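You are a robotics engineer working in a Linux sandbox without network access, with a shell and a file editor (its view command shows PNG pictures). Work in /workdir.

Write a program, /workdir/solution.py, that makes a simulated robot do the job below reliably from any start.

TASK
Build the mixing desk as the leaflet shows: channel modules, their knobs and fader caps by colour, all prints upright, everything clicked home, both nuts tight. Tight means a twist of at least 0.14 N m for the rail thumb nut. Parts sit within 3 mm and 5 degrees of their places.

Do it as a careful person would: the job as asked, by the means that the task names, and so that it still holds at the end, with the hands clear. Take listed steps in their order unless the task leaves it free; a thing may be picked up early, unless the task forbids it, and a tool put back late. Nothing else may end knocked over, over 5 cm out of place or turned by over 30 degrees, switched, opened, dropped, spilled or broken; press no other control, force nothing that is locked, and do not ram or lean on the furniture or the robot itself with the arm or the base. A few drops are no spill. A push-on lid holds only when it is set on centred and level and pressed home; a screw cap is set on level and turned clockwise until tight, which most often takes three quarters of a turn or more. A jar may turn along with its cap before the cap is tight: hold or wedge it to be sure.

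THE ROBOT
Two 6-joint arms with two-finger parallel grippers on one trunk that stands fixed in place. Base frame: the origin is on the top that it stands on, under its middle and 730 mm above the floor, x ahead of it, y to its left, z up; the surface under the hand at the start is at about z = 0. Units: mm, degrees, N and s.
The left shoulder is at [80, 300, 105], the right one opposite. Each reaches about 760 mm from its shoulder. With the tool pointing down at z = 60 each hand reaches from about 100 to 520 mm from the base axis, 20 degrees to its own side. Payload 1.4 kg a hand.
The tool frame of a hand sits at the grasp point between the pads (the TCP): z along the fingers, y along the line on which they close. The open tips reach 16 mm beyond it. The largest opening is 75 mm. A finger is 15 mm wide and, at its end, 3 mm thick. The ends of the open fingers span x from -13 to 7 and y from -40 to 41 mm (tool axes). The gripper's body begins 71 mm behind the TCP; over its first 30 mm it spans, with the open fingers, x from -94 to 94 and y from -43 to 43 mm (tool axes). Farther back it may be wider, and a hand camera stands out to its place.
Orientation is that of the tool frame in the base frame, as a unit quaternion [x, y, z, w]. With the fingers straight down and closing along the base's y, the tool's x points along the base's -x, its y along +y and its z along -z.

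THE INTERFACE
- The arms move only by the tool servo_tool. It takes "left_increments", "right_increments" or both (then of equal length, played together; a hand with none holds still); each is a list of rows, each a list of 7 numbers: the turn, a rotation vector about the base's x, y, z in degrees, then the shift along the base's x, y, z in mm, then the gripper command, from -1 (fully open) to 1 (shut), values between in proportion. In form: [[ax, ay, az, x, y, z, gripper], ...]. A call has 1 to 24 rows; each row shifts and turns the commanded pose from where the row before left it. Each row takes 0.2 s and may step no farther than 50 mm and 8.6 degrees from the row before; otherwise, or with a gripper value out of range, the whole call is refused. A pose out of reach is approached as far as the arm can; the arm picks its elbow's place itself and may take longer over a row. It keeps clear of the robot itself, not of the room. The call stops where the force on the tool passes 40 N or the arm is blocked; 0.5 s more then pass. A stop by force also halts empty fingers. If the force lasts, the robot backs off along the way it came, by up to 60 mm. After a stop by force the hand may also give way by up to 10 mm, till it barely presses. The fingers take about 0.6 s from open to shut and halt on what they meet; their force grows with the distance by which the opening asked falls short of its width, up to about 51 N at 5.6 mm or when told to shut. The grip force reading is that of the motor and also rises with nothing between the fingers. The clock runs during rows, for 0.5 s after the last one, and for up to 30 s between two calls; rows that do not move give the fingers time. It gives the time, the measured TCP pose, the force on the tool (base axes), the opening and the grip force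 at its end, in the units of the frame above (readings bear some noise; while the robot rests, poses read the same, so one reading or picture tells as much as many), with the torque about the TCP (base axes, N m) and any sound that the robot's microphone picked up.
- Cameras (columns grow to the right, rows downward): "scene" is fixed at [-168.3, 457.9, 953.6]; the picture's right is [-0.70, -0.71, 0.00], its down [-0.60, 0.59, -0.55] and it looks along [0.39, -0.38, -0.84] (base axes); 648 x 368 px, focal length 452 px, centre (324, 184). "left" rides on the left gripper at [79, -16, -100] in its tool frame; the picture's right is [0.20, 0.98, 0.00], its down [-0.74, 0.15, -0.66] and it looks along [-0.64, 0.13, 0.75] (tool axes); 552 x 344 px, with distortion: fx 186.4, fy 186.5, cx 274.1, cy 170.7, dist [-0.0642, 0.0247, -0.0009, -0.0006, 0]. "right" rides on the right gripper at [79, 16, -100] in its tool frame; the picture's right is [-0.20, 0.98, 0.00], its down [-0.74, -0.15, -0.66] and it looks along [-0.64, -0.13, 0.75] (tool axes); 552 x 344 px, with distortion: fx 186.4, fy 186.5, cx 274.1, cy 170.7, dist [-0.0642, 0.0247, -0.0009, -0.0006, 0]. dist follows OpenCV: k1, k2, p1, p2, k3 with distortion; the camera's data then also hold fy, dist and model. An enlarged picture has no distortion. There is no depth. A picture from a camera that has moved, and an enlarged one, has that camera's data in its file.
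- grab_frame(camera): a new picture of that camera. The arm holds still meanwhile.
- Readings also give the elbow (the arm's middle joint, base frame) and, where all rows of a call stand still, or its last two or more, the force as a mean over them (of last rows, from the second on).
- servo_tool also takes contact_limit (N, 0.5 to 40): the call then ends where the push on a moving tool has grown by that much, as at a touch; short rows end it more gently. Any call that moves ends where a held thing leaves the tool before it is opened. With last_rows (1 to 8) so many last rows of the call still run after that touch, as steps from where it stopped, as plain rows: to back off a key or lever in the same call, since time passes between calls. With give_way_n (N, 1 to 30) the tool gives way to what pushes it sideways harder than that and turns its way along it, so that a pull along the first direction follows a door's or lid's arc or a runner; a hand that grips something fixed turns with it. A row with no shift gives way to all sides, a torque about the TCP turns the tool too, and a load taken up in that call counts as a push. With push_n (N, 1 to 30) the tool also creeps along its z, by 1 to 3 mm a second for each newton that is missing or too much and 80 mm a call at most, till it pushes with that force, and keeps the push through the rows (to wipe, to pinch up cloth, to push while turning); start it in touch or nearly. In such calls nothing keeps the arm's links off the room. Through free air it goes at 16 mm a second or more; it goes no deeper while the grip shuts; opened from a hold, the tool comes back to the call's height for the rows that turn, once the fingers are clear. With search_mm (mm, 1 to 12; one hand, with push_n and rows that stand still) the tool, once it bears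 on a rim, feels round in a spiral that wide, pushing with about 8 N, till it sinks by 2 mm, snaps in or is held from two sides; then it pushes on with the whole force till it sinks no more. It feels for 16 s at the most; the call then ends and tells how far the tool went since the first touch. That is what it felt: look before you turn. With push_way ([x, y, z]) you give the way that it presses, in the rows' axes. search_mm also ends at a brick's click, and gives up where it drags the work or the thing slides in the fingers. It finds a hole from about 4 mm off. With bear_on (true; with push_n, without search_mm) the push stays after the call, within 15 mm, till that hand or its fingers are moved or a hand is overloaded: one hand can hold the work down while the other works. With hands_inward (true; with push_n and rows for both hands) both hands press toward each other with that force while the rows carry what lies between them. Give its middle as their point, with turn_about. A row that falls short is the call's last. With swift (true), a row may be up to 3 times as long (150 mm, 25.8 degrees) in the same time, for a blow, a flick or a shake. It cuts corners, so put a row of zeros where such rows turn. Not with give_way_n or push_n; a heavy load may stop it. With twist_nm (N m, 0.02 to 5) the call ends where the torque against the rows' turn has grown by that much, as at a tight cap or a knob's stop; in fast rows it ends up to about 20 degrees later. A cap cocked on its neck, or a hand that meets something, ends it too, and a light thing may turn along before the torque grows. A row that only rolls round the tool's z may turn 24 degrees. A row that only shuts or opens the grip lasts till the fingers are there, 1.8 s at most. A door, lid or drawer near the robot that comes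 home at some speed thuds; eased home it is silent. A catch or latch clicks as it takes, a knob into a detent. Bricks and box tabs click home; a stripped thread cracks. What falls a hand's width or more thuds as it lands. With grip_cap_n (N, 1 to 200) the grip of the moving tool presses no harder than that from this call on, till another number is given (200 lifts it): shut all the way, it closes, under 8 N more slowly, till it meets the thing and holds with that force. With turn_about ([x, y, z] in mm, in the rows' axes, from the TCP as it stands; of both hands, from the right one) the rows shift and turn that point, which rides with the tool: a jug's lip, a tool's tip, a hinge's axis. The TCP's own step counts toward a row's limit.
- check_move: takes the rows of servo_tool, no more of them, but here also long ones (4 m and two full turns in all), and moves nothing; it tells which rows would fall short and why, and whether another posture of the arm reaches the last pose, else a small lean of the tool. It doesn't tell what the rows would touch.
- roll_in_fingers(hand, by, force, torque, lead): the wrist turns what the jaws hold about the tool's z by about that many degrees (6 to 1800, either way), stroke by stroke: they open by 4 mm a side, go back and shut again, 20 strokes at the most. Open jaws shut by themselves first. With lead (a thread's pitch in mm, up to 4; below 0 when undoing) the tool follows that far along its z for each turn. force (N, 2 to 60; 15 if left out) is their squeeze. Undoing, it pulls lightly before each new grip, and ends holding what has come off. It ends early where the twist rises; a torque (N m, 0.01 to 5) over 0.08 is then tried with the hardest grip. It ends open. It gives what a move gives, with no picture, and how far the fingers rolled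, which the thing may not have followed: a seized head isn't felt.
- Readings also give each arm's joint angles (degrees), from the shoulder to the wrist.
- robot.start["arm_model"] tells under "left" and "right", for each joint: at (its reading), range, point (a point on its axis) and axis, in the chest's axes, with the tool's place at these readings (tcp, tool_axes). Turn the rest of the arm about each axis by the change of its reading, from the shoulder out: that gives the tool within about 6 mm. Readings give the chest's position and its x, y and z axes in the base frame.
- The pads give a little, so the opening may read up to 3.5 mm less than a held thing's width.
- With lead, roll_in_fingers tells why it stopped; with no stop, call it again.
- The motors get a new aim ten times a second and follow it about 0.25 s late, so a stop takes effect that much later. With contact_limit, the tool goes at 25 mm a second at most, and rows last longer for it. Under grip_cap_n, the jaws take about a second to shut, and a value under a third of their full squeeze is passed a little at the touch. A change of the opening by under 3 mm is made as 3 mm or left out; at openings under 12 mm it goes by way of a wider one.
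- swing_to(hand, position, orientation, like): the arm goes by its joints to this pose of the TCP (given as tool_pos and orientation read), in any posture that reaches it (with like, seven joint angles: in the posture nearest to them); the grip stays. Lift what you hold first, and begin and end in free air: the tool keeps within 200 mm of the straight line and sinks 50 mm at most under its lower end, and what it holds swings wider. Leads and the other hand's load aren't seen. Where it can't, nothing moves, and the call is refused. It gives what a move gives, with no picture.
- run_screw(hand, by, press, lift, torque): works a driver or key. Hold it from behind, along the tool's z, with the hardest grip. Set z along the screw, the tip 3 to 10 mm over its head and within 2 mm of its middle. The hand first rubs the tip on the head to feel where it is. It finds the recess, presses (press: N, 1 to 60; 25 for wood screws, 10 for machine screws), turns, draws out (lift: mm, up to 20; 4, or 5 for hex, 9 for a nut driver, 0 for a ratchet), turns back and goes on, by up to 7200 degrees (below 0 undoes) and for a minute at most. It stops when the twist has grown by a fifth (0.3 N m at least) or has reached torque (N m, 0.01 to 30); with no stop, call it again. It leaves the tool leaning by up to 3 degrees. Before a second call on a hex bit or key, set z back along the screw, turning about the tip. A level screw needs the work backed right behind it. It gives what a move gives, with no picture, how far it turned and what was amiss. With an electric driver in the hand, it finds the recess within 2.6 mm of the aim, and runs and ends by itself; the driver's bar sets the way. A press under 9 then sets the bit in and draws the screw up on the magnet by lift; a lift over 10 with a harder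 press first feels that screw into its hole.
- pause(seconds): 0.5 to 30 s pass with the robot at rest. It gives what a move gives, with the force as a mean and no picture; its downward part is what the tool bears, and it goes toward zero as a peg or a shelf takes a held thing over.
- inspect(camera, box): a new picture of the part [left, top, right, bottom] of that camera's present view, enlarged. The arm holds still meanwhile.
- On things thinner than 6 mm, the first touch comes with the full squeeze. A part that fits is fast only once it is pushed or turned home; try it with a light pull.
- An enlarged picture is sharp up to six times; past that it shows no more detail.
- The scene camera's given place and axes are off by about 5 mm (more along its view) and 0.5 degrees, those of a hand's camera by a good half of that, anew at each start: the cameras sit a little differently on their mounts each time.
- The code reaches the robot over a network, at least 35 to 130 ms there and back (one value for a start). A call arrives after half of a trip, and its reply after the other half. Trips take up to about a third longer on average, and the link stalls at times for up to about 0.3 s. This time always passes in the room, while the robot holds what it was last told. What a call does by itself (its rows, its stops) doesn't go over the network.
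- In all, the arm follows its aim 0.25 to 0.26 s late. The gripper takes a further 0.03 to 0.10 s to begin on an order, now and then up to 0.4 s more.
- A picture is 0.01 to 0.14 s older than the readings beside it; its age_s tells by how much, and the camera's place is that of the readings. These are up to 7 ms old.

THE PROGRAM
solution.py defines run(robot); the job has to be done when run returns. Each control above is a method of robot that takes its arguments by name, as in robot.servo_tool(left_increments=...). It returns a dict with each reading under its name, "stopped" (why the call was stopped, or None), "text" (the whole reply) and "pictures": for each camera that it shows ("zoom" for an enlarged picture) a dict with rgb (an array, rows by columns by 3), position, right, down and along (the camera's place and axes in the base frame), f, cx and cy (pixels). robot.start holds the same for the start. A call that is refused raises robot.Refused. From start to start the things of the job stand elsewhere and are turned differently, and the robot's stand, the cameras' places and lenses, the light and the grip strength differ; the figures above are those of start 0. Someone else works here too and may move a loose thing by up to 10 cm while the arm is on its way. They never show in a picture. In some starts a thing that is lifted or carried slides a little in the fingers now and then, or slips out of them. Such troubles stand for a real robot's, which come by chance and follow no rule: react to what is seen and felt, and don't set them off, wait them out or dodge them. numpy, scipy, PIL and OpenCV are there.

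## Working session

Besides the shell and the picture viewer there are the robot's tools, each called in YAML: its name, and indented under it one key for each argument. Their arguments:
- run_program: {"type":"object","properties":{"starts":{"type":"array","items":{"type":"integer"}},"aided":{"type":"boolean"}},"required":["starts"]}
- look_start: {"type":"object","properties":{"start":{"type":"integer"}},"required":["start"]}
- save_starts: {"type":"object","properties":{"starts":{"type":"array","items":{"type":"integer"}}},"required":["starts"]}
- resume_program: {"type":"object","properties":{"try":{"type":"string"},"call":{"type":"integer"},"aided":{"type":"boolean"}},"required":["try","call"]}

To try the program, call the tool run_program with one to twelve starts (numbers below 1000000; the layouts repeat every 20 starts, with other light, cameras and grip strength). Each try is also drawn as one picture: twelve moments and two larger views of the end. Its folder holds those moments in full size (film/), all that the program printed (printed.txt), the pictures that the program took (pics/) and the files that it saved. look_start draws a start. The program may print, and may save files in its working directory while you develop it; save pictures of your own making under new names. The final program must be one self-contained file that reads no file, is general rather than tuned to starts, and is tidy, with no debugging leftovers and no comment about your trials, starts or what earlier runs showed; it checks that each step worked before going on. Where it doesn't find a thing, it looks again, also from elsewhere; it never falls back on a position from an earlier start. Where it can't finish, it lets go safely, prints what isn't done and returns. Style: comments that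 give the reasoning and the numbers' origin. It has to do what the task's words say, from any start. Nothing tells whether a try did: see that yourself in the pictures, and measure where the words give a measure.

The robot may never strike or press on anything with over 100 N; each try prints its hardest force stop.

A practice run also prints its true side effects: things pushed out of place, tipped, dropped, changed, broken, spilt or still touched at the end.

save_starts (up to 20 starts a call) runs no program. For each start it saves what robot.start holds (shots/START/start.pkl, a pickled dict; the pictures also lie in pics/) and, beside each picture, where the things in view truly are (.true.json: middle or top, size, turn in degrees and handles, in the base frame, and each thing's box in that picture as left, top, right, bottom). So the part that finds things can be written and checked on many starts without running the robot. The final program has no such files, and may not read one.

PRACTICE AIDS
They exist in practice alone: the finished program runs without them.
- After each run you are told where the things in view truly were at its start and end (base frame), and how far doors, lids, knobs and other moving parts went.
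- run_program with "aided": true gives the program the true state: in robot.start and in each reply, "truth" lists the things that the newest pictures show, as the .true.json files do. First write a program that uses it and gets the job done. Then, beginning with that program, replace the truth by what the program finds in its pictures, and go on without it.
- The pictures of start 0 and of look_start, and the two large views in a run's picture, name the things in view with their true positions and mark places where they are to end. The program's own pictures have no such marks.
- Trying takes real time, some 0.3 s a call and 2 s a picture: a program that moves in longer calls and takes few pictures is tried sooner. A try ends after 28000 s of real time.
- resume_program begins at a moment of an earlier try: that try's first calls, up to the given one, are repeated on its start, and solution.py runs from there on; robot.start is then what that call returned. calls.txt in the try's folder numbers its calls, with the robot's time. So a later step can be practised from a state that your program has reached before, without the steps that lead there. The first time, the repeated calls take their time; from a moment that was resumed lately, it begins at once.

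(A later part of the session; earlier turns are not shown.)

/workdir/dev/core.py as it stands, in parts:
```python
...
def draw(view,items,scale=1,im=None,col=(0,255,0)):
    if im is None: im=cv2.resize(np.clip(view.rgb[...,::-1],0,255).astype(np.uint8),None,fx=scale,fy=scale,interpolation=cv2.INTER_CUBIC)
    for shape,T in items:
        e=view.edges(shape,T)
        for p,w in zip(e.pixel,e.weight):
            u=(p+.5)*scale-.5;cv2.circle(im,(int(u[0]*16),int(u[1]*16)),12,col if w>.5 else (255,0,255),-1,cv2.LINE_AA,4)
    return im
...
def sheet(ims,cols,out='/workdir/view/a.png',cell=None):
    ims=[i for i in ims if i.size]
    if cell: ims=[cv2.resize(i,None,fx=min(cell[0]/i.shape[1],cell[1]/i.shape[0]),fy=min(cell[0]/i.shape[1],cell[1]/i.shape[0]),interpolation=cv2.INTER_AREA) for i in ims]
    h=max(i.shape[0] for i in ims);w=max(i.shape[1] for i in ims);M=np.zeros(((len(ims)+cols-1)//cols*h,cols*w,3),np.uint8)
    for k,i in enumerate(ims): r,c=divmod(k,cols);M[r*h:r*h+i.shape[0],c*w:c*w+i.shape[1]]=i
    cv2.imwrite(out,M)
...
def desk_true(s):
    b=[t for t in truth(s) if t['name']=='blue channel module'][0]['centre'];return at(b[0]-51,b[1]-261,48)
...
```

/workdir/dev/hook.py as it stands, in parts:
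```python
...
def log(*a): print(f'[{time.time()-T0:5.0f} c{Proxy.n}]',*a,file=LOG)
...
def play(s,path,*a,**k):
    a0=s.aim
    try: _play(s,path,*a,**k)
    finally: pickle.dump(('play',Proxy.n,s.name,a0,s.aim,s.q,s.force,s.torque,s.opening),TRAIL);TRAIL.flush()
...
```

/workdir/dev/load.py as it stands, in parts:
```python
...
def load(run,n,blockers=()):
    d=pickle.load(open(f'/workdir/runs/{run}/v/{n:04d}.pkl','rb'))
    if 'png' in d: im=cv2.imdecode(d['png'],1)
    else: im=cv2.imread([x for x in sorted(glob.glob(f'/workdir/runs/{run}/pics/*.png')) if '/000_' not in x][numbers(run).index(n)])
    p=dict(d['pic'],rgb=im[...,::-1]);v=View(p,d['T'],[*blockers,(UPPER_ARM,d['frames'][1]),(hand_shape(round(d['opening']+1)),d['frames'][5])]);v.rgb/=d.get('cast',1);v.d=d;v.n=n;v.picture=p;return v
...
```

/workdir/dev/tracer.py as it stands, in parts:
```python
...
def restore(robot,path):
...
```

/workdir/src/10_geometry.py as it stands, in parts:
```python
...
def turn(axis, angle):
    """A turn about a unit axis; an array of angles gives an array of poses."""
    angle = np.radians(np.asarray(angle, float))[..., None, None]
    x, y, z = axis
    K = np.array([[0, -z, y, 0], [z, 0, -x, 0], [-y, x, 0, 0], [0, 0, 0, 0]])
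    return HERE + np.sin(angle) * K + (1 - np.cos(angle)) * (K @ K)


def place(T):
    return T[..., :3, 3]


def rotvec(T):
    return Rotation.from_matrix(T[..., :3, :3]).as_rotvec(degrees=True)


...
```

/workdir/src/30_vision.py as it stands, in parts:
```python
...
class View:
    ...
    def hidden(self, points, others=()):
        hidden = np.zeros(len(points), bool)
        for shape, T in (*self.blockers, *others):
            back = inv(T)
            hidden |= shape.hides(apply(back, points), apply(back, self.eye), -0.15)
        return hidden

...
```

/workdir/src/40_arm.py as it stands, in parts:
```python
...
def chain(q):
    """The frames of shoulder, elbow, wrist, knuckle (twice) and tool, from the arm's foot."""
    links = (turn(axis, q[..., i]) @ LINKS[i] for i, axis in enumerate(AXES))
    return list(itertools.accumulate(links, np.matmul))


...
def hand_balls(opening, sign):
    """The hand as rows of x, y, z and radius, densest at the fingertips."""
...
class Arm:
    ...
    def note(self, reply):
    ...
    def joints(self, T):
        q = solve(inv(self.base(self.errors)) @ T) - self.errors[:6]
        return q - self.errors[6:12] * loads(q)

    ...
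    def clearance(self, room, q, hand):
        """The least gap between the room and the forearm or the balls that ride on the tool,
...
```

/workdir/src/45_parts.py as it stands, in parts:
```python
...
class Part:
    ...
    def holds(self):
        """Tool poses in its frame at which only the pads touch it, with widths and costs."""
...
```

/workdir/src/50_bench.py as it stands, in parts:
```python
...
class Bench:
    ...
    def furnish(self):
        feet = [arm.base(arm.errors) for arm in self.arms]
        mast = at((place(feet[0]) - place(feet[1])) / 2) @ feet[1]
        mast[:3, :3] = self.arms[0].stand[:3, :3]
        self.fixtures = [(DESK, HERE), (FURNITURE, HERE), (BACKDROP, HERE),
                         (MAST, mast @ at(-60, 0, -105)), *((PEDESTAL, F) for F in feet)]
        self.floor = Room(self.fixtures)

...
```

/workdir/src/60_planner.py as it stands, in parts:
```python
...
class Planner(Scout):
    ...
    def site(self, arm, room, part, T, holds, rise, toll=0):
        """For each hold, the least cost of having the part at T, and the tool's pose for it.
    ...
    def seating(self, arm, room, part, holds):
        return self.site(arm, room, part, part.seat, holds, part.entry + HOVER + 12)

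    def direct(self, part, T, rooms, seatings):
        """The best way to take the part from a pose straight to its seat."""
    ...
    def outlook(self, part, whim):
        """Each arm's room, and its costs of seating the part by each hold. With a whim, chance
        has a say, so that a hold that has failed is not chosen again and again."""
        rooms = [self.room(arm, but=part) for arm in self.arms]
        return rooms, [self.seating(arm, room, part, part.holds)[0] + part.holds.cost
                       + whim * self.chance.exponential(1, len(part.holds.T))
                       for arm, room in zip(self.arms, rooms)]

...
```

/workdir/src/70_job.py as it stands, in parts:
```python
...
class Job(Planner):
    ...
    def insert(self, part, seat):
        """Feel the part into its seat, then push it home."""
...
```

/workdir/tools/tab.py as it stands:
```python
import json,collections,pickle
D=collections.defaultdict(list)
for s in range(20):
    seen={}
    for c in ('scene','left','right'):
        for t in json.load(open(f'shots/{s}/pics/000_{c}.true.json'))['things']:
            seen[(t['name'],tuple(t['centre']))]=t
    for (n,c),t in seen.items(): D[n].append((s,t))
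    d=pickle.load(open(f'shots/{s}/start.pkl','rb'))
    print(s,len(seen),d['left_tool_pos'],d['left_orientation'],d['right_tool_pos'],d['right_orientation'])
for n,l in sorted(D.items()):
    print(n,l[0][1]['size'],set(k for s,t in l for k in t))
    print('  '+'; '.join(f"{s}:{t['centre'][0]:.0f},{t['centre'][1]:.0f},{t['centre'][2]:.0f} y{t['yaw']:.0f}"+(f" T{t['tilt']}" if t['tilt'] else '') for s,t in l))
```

```bash
cd /workdir/dev; cat > /tmp/t.py <<'E'
import sys;sys.path.insert(0,'/workdir/dev')
from core import *
A,Q,H,F,Tq,P=pickle.load(open('/tmp/bl.pkl','rb'))
TA,TQ=chain(A)[5],chain(Q)[5]
R=turn(Z,-A[0,0])[:3,:3]
for k in range(40): print(k,R@(place(TA[k])-place(TA[0])),R@(place(TQ[k])-place(TA[k])),R@rotvec(TQ[k]@inv(TA[k])),F[k])
print(A[0]); e=(place(TQ)-place(TA))@R.T;print(e.std(0),e[30:].std(0))
d=np.diff(place(TA),axis=0)@R.T
for i in range(3): print(np.corrcoef(d[30:,i],e[31:,i])[0,1])
E
python /tmp/t.py | tr -s ' '
```

```text
0 [0. 0. 0.] [-0.59 -0.41 0.48] [ 0.04 -0.03 0.01] [ 1.6 -0.6 -0.6]
1 [0.16 2.05 0. ] [ 1.5 -0.31 1.18] [ 0.04 -0.33 0.01] [-1.8 1.1 -2. ]
2 [0.31 4.11 0. ] [1.05 0. 1.38] [ 0.04 -0.03 0.01] [-1.7 1.1 -1. ]
3 [0.16 2.05 0. ] [0.78 0.39 0.48] [ 0.05 -0.03 -0.09] [ 1.7 -0.4 -0.2]
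4 [0. 0. 0.] [0.95 1.8 0.18] [ 0.05 -0.03 0.11] [ 0.5 -0.2 -0.7]
5 [-0.17 -2.05 0. ] [ 0.86 1.54 -0.12] [ 0.05 -0.13 0.01] [ 1.4 -0.6 -0.7]
6 [0. 0. 0.] [1.13 0.51 0.08] [ 0.06 -0.13 -0.19] [ 0.8 -1.2 -0.9]
7 [0.16 2.05 0. ] [ 1.62 0.32 -0.32] [ 0.05 -0.23 -0.19] [-0.1 -0.7 -0.6]
8 [0.31 4.11 0. ] [ 0.54 -0.17 -0.82] [ 0.06 -0.03 -0.29] [ 0.4 -1.2 -0.6]
9 [0.16 2.05 0. ] [ 0.62 1.04 -1.02] [ 0.05 -0.03 -0.09] [ 0.3 -0.8 -1.4]
10 [0. 0. 0.] [ 0.72 0.69 -0.72] [ 0.04 -0.13 0.01] [-0.9 0.8 -1. ]
11 [-0.17 -2.05 0. ] [ 1.59 0.98 -0.02] [ 0.05 -0.23 0.01] [-0.5 0.8 -0.2]
12 [-0.2 -3.79 0.34] [ 1.87 1.48 -0.86] [ 0.25 -0.13 0.02] [ 1.2 0.2 -0.9]
13 [-0.23 -5.51 0.7 ] [ 0.91 0.81 -1.32] [ 0.05 0.17 -0.09] [-0.7 1.5 -1.1]
14 [-0.27 -7.24 1.08] [ 0.83 1.27 -1.1 ] [0.05 0.07 0.01] [ 0.9 -0.8 -0.2]
15 [-0.23 -5.51 0.7 ] [ 1.51 1.19 -0.62] [ 0.05 -0.13 0.01] [ 1.1 -1.1 -0.8]
16 [-0.2 -3.79 0.34] [ 0.88 0.79 -0.86] [-0.05 -0.03 0. ] [ 0.5 -1. -2.4]
17 [-0.17 -2.05 0. ] [ 1.72 0.82 -0.02] [-0.25 -0.13 -0.01] [-1.1 0.4 -1.1]
18 [-0.47 -1.7 -0.03] [1.96 1.47 0.11] [-0.26 0.07 0.19] [-1.9 1.7 -1. ]
19 [-0.76 -1.34 -0.05] [ 1.63 1.38 -0.17] [-0.26 0.07 0.29] [ 2. -1.3 -1.5]
20 [-1.05 -0.98 -0.08] [2.4 1.69 0.36] [-0.24 -0.13 -0.01] [-0.4 0.7 -1.7]
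21 [-0.76 -1.34 -0.05] [ 1.26 1.2 -0.57] [-0.23 -0.04 -0.21] [ 0.4 -1.3 -0.6]
22 [-0.47 -1.7 -0.03] [ 1.27 0.89 -0.49] [-0.23 -0.14 -0.21] [ 0.3 -0.2 -0.8]
23 [-0.17 -2.05 0. ] [ 1.12 1.37 -0.12] [-0.21 -0.14 -0.51] [ 1.9 -1.8 -1.2]
24 [-2.7 -2.04 0.21] [1.46 0.7 0.07] [-0.24 -0.14 -0.31] [-0.6 0.8 -1.4]
25 [-5.22 -2.03 0.44] [ 1.95 0.93 -0.76] [-0.24 -0.24 -0.31] [-0.2 0.3 -0.3]
26 [-7.74 -2.01 0.7 ] [1.58 0.31 0.38] [-0.26 -0.13 -0. ] [-1. 0.7 0. ]
27 [-5.22 -2.03 0.44] [1.99 0.57 0.24] [-0.25 0.07 -0.01] [ 1.1 -1.2 -0.9]
28 [-2.7 -2.04 0.21] [0.66 0.41 0.47] [-0.25 0.17 -0.01] [ 0. 0. -0.4]
29 [-0.17 -2.05 0. ] [-0.14 0.7 0.28] [-0.25 0.27 0.09] [-0.8 -0.5 -1.7]
30 [-1.21 -0.69 -0.69] [ 0.25 0.88 -1.33] [-0.08 0.17 0.27] [-0.4 -1.3 -0.5]
31 [ 3.58 2.18 -1.39] [0.8 1.46 0.27] [-0.12 0.13 0.06] [-0.7 -0.6 0.6]
32 [ 2.42 -6.84 1.68] [ 0.73 -0.49 0.2 ] [-0.07 0.28 -0.18] [-0.7 -0.1 -1.7]
33 [-2.9 0.22 -1.85] [ 1.05 -1.3 1.63] [-0.16 -0.28 -0.04] [ 0.1 1.1 -1. ]
34 [2.76 0.98 0.44] [0.65 0.54 0.64] [-0.03 0.13 -0.08] [-0.6 -0.2 0. ]
35 [-1.46 -4.7 0.75] [2.14 0.92 1.03] [-0.02 -0.19 -0.03] [-1. 0.1 -0.7]
36 [-4.78 -0.85 -0.86] [1.38 0.83 1.44] [-0.11 -0.07 0.14] [ 2.2 -1.3 -0.5]
37 [-0.15 -0.66 -1.45] [2.05 1.04 0.13] [ 0.12 -0.09 0.02] [ 1.6 -0.7 0.1]
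38 [ 2.11 2.51 -3.22] [1.62 0.19 0.7 ] [-0.15 0.07 -0.14] [ 0.9 -0.2 0.2]
39 [-2.17 -3.29 -1.54] [ 1.48 0.83 -1.38] [-0.36 -0.12 -0.06] [ 0.7 0.1 -0.5]
[-40.05 31.73 67.82 76.87 1.14 -40.55]
[0.76 0.66 0.92] [0.8 0.69 1.08]
-0.15275134271200735
-0.27384897160716376
-0.2570206831472111
```

```bash
cd /workdir; cat > solution.py <<'E'
import sys;sys.path.insert(0,'/workdir/dev')
from tracer import *
def run(robot):
    b=restore(robot,'/workdir/runs/017_start0/s/0211.pkl')
    arm=b.arms[0]
    b.go(arm,np.array([-40.05,27,70,76.87,1.14,-40.55]))
    R=turn(Z,40)[:3,:3]
    def e(tag):
        A,Q=chain(arm.aim)[5],chain(arm.q)[5];log(tag,R@(place(Q)-place(A)),arm.q-arm.aim,R@arm.force)
    for k in range(8): arm.play([arm.aim],rest=0);e('zero row')
    for k in range(4): arm.note(arm.robot.pause(seconds=.5));e('pause')
    for k in range(3): arm.play([arm.aim],rest=8);e('9 zero rows')
    for k in range(3):
        arm.play([arm.aim+np.eye(6)[0]*.3],rest=0);e('waist')
        for j in range(4): arm.note(arm.robot.pause(seconds=.5));e('  pause')
    for k in range(3):
        arm.play([arm.aim+np.eye(6)[1]*.3],rest=0);e('shoulder')
        for j in range(4): arm.play([arm.aim],rest=0);e('  zero')
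    for k in range(6):
        arm.play([arm.aim+np.eye(6)[1]*.3*(-1)**k],rest=0);e('shoulder+-')
    for k in range(6):
        arm.play([arm.aim+np.eye(6)[1]*.3*(-1)**k],rest=0,contact_limit=5);e('shoulder+- limit')
    for k in range(6):
        arm.play([arm.aim+np.eye(6)[1]*.05*(-1)**k*j for j in range(1,13)],rest=0);e('slow shoulder+-')
E
```

```text
(no output)
```

resume_program:
  try: "017_start0"
  call: 211

```text
start 0: the program ran to its end; ended at 343 s after 64 calls; force stops 0; side effects: none; picture: runs/019_start0/film.png
truly, at the start (base frame, mm): module clamp rail middle [138.0, -37.0, 10.0], turned -60.0 degrees; red channel module middle [429.0, 346.0, 34.0], turned -90.0 degrees; red channel knob middle [289.0, -183.0, 19.0], turned 35.0 degrees; green channel module middle [429.0, 407.0, 34.0], turned -90.0 degrees; yellow channel module middle [429.0, 224.0, 34.0], turned -90.0 degrees; green channel knob middle [198.0, -160.0, 9.0], turned -89.0 degrees; green fader cap middle [275.0, 325.0, 18.0], turned 24.0 degrees; yellow fader cap middle [293.0, 407.0, 18.0], turned -95.0 degrees; blue channel module middle [429.0, 285.0, 34.0], turned -90.0 degrees; blue channel knob middle [234.0, -235.0, 19.0], turned 102.0 degrees; blue fader cap middle [317.0, 365.0, 18.0], turned 115.0 degrees; yellow channel knob middle [244.0, -344.0, 9.0], turned -7.0 degrees; rail thumb nut middle [408.0, -210.0, 18.0], turned 174.0 degrees; rail thumb nut middle [433.0, -258.0, 18.0], turned -13.0 degrees; level meter module middle [483.0, -183.0, 29.0], turned -90.0 degrees; plug-in battery pack middle [464.0, -342.0, 24.0], turned 83.0 degrees
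truly, at the end (base frame, mm): module clamp rail middle [138.0, -37.0, 10.0], turned -60.0 degrees; red channel module middle [353.0, 137.0, 59.0], turned -90.0 degrees; red channel knob middle [289.0, -183.0, 19.0], turned 35.0 degrees; red fader cap middle [242.0, 269.0, 18.0], turned -93.0 degrees; green channel module middle [429.0, 407.0, 34.0], turned -90.0 degrees; yellow channel module middle [353.0, 85.0, 59.0], turned -90.0 degrees; green channel knob middle [198.0, -160.0, 9.0], turned -89.0 degrees; green fader cap middle [275.0, 325.0, 18.0], turned 24.0 degrees; yellow fader cap middle [293.0, 407.0, 18.0], turned -95.0 degrees; blue channel module middle [429.0, 285.0, 34.0], turned -90.0 degrees; blue channel knob middle [234.0, -235.0, 19.0], turned 102.0 degrees; blue fader cap middle [317.0, 365.0, 18.0], turned 115.0 degrees; yellow channel knob middle [244.0, -344.0, 9.0], turned -7.0 degrees; rail thumb nut middle [408.0, -210.0, 18.0], turned 174.0 degrees; rail thumb nut middle [433.0, -258.0, 18.0], turned -13.0 degrees; level meter module middle [483.0, -183.0, 29.0], turned -90.0 degrees
```

```bash
cd /workdir; cat runs/019_start0/log.txt | tr -s ' ' | cut -d']' -f2-
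```

```text
 zero row [0.56 0.01 1.38] [ 0.01 0.34 -0.81 0.59 0.03 0.11] [-1.54 0.28 -0.2 ]
 zero row [0.56 0.01 1.38] [ 0.01 0.34 -0.81 0.59 0.03 0.11] [-1.38 -0.38 0.5 ]
 zero row [0.56 0.01 1.38] [ 0.01 0.34 -0.81 0.59 0.03 0.11] [-1.78 0.72 -0.3 ]
 zero row [0.56 0.01 1.38] [ 0.01 0.34 -0.81 0.59 0.03 0.11] [-1.44 1.4 -1.5 ]
 zero row [0.56 0.01 1.38] [ 0.01 0.23 -0.65 0.44 0.03 0.11] [-1.28 -0.03 -0.8 ]
 zero row [0.56 0.01 1.38] [ 0.01 0.23 -0.65 0.44 0.03 0.11] [-0.95 -0.27 0.8 ]
 zero row [0.64 0.07 1.38] [ 0.02 0.23 -0.66 0.44 0.02 0.02] [-0.68 -0.44 -0.2 ]
 zero row [0.64 0.07 1.38] [ 0.02 0.23 -0.66 0.44 0.02 0.02] [-1.65 0.57 -0.4 ]
 pause [0.64 0.07 1.38] [ 0.02 0.23 -0.66 0.44 0.02 0.02] [-0.79 -0.92 -0.3 ]
 pause [0.64 0.07 1.38] [ 0.02 0.23 -0.66 0.44 0.02 0.02] [-1.07 0.8 0.1 ]
 pause [0.64 0.07 1.38] [ 0.02 0.23 -0.66 0.44 0.02 0.02] [-1.15 0.6 -0.8 ]
 pause [0.64 0.07 1.38] [ 0.02 0.23 -0.66 0.44 0.02 0.02] [-1.06 0.02 0.6 ]
 9 zero rows [0.64 0.07 1.28] [ 0.02 0.23 -0.63 0.41 0.02 0.02] [-1.38 -0.38 -0.4 ]
 9 zero rows [0.64 0.07 1.28] [ 0.02 0.23 -0.63 0.41 0.02 0.02] [-1.29 -0.17 -0.9 ]
 9 zero rows [0.64 0.07 1.28] [ 0.02 0.23 -0.63 0.41 0.02 0.02] [-0.21 0.09 0. ]
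 waist [-0.29 -0.1 -0.62] [-0.01 0.15 -0.08 0.14 0.03 0.09] [1.14 0.04 1.7 ]
 pause [-0.29 -0.1 -0.62] [-0.01 0.15 -0.08 0.14 0.03 0.09] [ 1.45 -0.48 -0.1 ]
 pause [-0.35 -0.02 -0.62] [ 0. 0.14 -0.05 0.13 0.03 0.1 ] [ 0.46 -1.18 0.7 ]
 pause [-0.35 -0.02 -0.62] [ 0.01 0.12 -0.03 0.12 0.02 0.01] [ 0.92 -0.01 0.7 ]
 pause [-0.35 -0.02 -0.62] [ 0.01 0.12 -0.03 0.12 0.02 0.01] [ 1.41 -0.12 -0.5 ]
 waist [ 0.26 -0.6 0.78] [-0.06 0.1 -0.32 0.23 0.03 -0.16] [ 0.63 -0.13 0. ]
 pause [ 0.34 -0.54 0.58] [-0.06 0.12 -0.31 0.2 0.03 -0.06] [ 1.11 0.54 -0.1 ]
 pause [ 0.34 -0.54 0.58] [-0.06 0.12 -0.31 0.2 0.03 -0.06] [ 0.32 -0.38 0.1 ]
 pause [ 0.34 -0.54 0.58] [-0.06 0.12 -0.31 0.2 0.03 -0.06] [ 0.54 -0.33 0.3 ]
 pause [ 0.34 -0.54 0.58] [-0.06 0.12 -0.31 0.2 0.03 -0.06] [-0.37 -0.18 0.4 ]
 waist [ 0.33 -0.22 -0.12] [-0.02 0.1 -0.11 0.03 0.03 -0.02] [-0.02 -0.28 -0.7 ]
 pause [ 0.33 -0.22 -0.12] [-0.02 0.1 -0.11 0.03 0.03 -0.02] [ 0.1 -0.43 0.7 ]
 pause [ 0.33 -0.22 -0.12] [-0.02 0.1 -0.11 0.03 0.03 -0.02] [ 0.14 -0.01 -0.1 ]
 pause [ 0.26 -0.14 -0.22] [-0.01 0.08 -0.06 -0. 0.03 -0.01] [ 0.67 -0.48 -0.4 ]
 pause [ 0.26 -0.14 -0.22] [-0.01 0.08 -0.06 -0. 0.03 -0.01] [0.66 0.3 1.3 ]
 shoulder [ 0.24 -0.58 -0.31] [-0.07 0.29 -0.35 0.27 0.03 -0.07] [-1.28 -0.03 -0.7 ]
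 zero [ 0.31 -0.65 -0.31] [-0.08 0.3 -0.37 0.28 0.02 -0.08] [-0.91 -0.63 -0.8 ]
 zero [ 0.31 -0.65 -0.31] [-0.08 0.3 -0.37 0.28 0.02 -0.08] [-1.07 0.8 0. ]
 zero [ 0.31 -0.65 -0.31] [-0.08 0.3 -0.37 0.28 0.02 -0.08] [-1.36 -1.8 0. ]
 zero [ 0.38 -0.59 -0.31] [-0.07 0.33 -0.4 0.29 0.03 -0.07] [-0.74 0.42 -0.8 ]
 shoulder [ 0.17 -0.94 0.29] [-0.13 -0.03 -0.02 -0.03 0.03 -0.03] [ 1.43 0.16 -0.4 ]
 zero [ 0.11 -0.86 0.29] [-0.11 -0.04 0. -0.04 0.03 -0.01] [-0.27 0.17 0.4 ]
 zero [ 0.03 -0.93 0.29] [-0.12 -0.07 0.03 -0.05 0.03 -0.02] [-0.14 0.01 0.4 ]
 zero [ 0.03 -0.93 0.19] [-0.12 -0.07 0.06 -0.08 0.03 -0.02] [ 1.26 -0.25 0.5 ]
 zero [ 0.03 -0.93 0.19] [-0.12 -0.07 0.06 -0.08 0.03 -0.02] [ 0.62 -1.05 1.1 ]
 shoulder [ 0.04 -0.44 -0.21] [-0.05 0.02 0.02 -0.03 0.03 -0.05] [-1.1 -0.4 0.2]
 zero [ 0.04 -0.44 -0.21] [-0.05 0.02 0.02 -0.03 0.03 -0.05] [-0.91 0.15 -0.4 ]
 zero [ 0.04 -0.44 -0.21] [-0.05 0.02 0.02 -0.03 0.03 -0.05] [-0.86 0.71 -1. ]
 zero [ 0.04 -0.44 -0.21] [-0.05 0.02 0.02 -0.03 0.03 -0.05] [-0.78 -0.78 -0.3 ]
 zero [ 0.04 -0.44 -0.21] [-0.05 0.02 0.02 -0.03 0.03 -0.05] [ 0.1 0.35 -0.1 ]
 shoulder+- [0.93 0.25 0.5 ] [ 0.05 0.06 -0.2 -0.04 0.04 0.05] [-0.21 0.09 -0.7 ]
 shoulder+- [ 0.21 -0.17 -1.51] [-0.01 0.25 -0.01 -0.02 0.03 -0.01] [ 1.49 -0.06 -0.3 ]
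 shoulder+- [-0.36 -0.7 -1. ] [-0.09 -0.11 0.39 -0.27 0.02 -0.09] [ 1.53 -0.42 0.9 ]
 shoulder+- [ 0.27 -0.25 -1.51] [-0.02 0.26 -0.04 -0.01 0.03 -0.02] [-0. 0.78 -0.5 ]
 shoulder+- [-0.04 -0.3 -0.9 ] [-0.03 -0.02 0.24 -0.21 0.03 -0.03] [0.02 0.28 0.4 ]
 shoulder+- [ 0.5 -0.84 -1.41] [-0.11 0.32 -0.15 0.04 0.02 -0.11] [-0.44 0.68 -0.5 ]
 shoulder+- limit [ 0.57 -1.49 -0.6 ] [-0.2 -0.06 0.23 -0.35 0.02 -0.1 ] [0.43 0.1 0.6 ]
 shoulder+- limit [ 0.31 -1.39 -1.71] [-0.19 0.28 -0.01 -0.05 0.02 -0.09] [-1.05 0.16 -0.7 ]
 shoulder+- limit [ 0.27 -1.61 -0.7 ] [-0.23 -0.02 0.19 -0.25 0.03 -0.03] [ 1.23 -0.53 0.1 ]
 shoulder+- limit [-0.55 -0.67 -1.61] [-0.08 0.04 0.31 -0.15 0.02 -0.08] [ 0.62 -0.27 -0.7 ]
 shoulder+- limit [-0.46 -1.04 -1.2 ] [-0.14 -0.13 0.47 -0.33 0.03 -0.04] [ 1.22 -0.67 1.2 ]
 shoulder+- limit [-0.38 -0.4 -2.21] [-0.04 0.07 0.41 -0.27 0.03 -0.04] [ 0.17 -0.51 -1.4 ]
 slow shoulder+- [-0.15 -0.58 -0.7 ] [-0.07 -0.04 0.23 -0.17 0.03 -0.07] [-1.74 0.37 -0.1 ]
 slow shoulder+- [ 0.32 -0.46 -1.01] [-0.06 0.19 -0.05 -0.03 0.03 0.04] [ 1.59 -0.49 -0.5 ]
 slow shoulder+- [ 0.05 -0.81 -0.1 ] [-0.12 -0.06 0.11 -0.14 0.03 0.08] [-1.58 1.42 -1. ]
 slow shoulder+- [-0.11 -0.57 -2.21] [-0.08 0.16 0.28 -0.23 0.03 0.02] [0.64 0.01 1.2 ]
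 slow shoulder+- [-0.69 -0.25 -0.7 ] [-0.03 -0.06 0.26 -0.08 0.03 0.07] [ 0.86 -0.71 -0.8 ]
 slow shoulder+- [-0.82 -0.51 -1.71] [-0.07 -0.01 0.43 -0.2 0.03 0.03] [ 1.27 0.67 -0.4 ]
```

```bash
cd /workdir
cd dev; cat > /tmp/t.py <<'E'
import sys;sys.path.insert(0,'/workdir/dev')
from load import *
run='017_start1'
d=pickle.load(open(f'/workdir/runs/{run}/s/0130.pkl','rb'));P=kit()
ims=[]
for n,name in ((91,'meter'),(124,'battery'),(70,'red fader cap'),(73,'green fader cap')):
    k=[p.name for p in P].index(name);v=load(run,n)
    ims.append(draw(v,[(P[k].shape,d['parts'][k]['T'])]))
sheet(ims,2)
E
python /tmp/t.py; python ../tools/tab.py | head -5 | cut -c1-300; python - <<'E'
import sys;sys.path.insert(0,'/workdir/dev')
from core import *
print([tuple(place(desk_true(s))[:2].astype(int).tolist()) for s in range(20)])
E
```

```text
[(378, 24), (378, -76), (378, -76), (378, -76), (378, 24), (378, 24), (378, -76), (328, 74), (378, -76), (378, 124), (378, -176), (328, 24), (328, 74), (378, 24), (378, -276), (378, -76), (378, -76), (328, 74), (378, -76), (328, -76)]Traceback (most recent call last):
  File "/workdir/dev/../tools/tab.py", line 6, in <module>
    for t in json.load(open(f'shots/{s}/pics/000_{c}.true.json'))['things']:
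                       ~~~~^^^^^^^^^^^^^^^^^^^^^^^^^^^^^^^^^^^^^
FileNotFoundError: [Errno 2] No such file or directory: 'shots/0/pics/000_scene.true.json'
```

View /workdir/view/a.png

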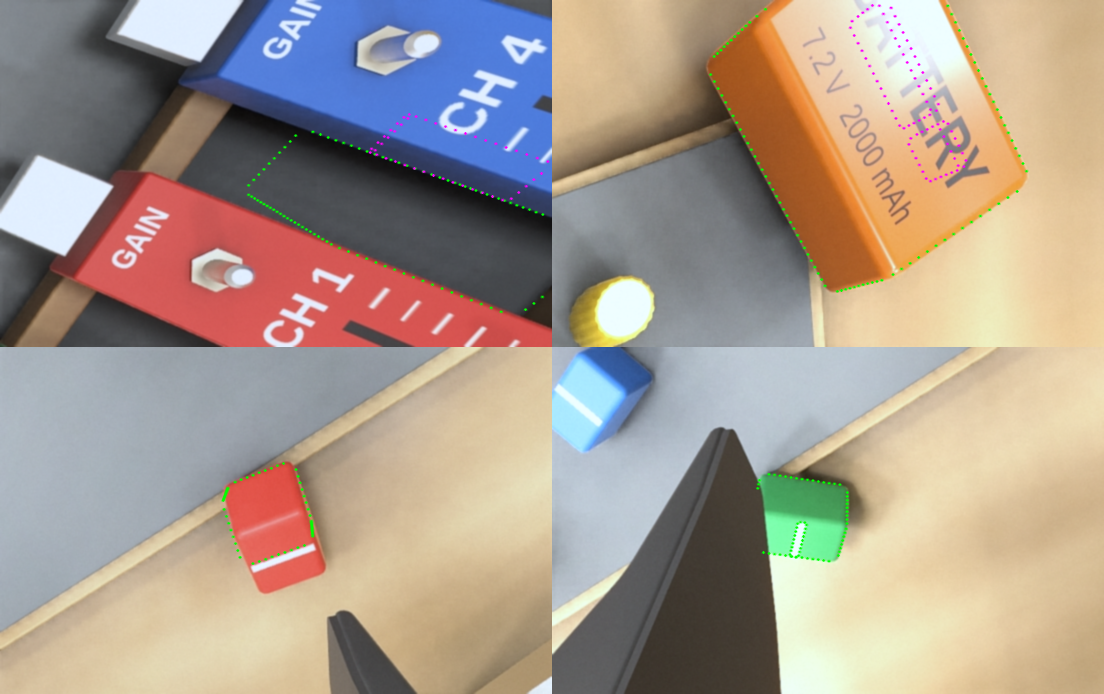

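```bash
cd /workdir; cat >> dev/load.py <<'E'
def job_at(run,n):
    d=pickle.load(open(f'/workdir/runs/{run}/s/{n:04d}.pkl','rb'))
    class Rb: start=pickle.load(open(f"/workdir/shots/{int(run.split('start')[1])%20}/start.pkl",'rb'))
    job=Job(Rb)
    for a,x in zip(job.arms,d['arms']): a.__dict__.update(x)
    for p,x in zip(job.parts,d['parts']): p.__dict__.update(x)
    job.__dict__.update(d['job']);job.arm=d['arm'] and job.arms[d['arm']=='right'];job.furnish();return job
def named(job,name): return [p for p in job.parts if p.name==name][0]
E
cd dev; grep -A3 'c367\]' ../runs/017_start11/log.txt | cut -c1-150; cat > /tmp/t.py <<'E'
import sys;sys.path.insert(0,'/workdir/dev')
from load import *
j=job_at('017_start11',365);p=named(j,'rail')
rooms,se=j.outlook(p,0);pl=j.direct(p,p.T,rooms,se);print(pl.cost)
for a,room,s in zip(j.arms,rooms,se):
    c,tools=j.seating(a,room,p,p.holds)
    c2,t2=j.site(a,room,p,p.T,p.holds,LIFT)
    for k in np.argsort(c+p.holds.cost+c2)[:6]:
        q=a.joints(tools[k]);print(a.name,round(c[k],1),round(c2[k],1),p.holds.cost[k],place(p.holds.T[k]),q.round(),a.clearance(room,q[None],hand_balls(27,a.sign)),a.joints(t2[k]).round())
E
python /tmp/t.py; cat /tmp/t_old.py 2>/dev/null; ls
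```

```text
[  839 c367] study rail 367 True [-229.7   38.   -38. ] tilt 11.4 ev [867. 541.]
[  848 c373]   load 373 0.91 346 open 17.3 [-2.8 -0.6  0.  -1.   0.6  1.1]
[  848 c373] PUT rail lean 3 at [-200.  -40.  -47.] tilt 0.0
[  859 c381] snapshot 381 rail
5.28800238051738
left 2.8 0.2 2.333333333333333 [-0.  20.  29.5] [-41.  29.  75.  75.  -0.  46.] [2.81] [-73.   5. 121.  57.  12.  13.]
left 2.8 0.2 2.333333333333333 [ -0.  -20.   29.5] [-41.  29.  75.  75.  -0.  46.] [2.81] [-73.   5. 121.  57.  12.  13.]
left inf inf 1.3333333333333333 [10.39 26.   10.  ] [nan nan nan nan nan nan] [nan] [-39.  72. 109. 119.  66. 109.]
left inf inf 1.6333333333333333 [13.86 28.   10.  ] [nan nan nan nan nan nan] [nan] [-38.  72. 108. 119.  65. 108.]
left inf inf 2.333333333333333 [16.89 29.75 10.  ] [nan nan nan nan nan nan] [nan] [-37.  72. 108. 119.  65. 108.]
left inf inf 1.3333333333333333 [ 8.49 28.49 10.  ] [nan nan nan nan nan nan] [nan] [-33.  73. 120. 119.  75. 119.]
right inf inf 1.3333333333333333 [  0. -20.  -2.] [nan nan nan nan nan nan] [nan] [  88.  119.   41.  204.   15. -177.]
right inf inf 1.6333333333333333 [  0. -20.  -6.] [nan nan nan nan nan nan] [nan] [  88.  121.   38.  205.   15. -177.]
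right inf inf 2.333333333333333 [  0.  -20.   -9.5] [nan nan nan nan nan nan] [nan] [  89.  122.   36.  206.   15. -178.]
right inf inf 1.3333333333333333 [ -0.   -16.89  -1.59] [nan nan nan nan nan nan] [nan] [nan nan nan nan nan nan]
right inf inf 1.6333333333333333 [ -0.   -15.86  -5.45] [nan nan nan nan nan nan] [nan] [nan nan nan nan nan nan]
right inf inf 2.333333333333333 [ -0.   -14.95  -8.84] [nan nan nan nan nan nan] [nan] [nan nan nan nan nan nan]
__pycache__
bl.py
cal0.pkl
cal0.py
cal1.pkl
cal1.py
cal2.py
cal3.py
cal4.py
core.py
ds.py
found12.pkl
found16.pkl
found19.pkl
found2.pkl
found3.pkl
found4.pkl
found5.pkl
found7.pkl
hand.py
hook.py
id1.py
k0.py
k1.py
k2.py
load.py
m1.py
m2.py
m3.py
m4.py
m5.py
m6.py
m7.py
m8.py
mos.py
tracer.py
tri.py/workdir/src/35_room.py:29: RuntimeWarning: invalid value encountered in cast
  index = np.rint((points[..., :2] - self.CORNER) / self.CELL).astype(int)
```

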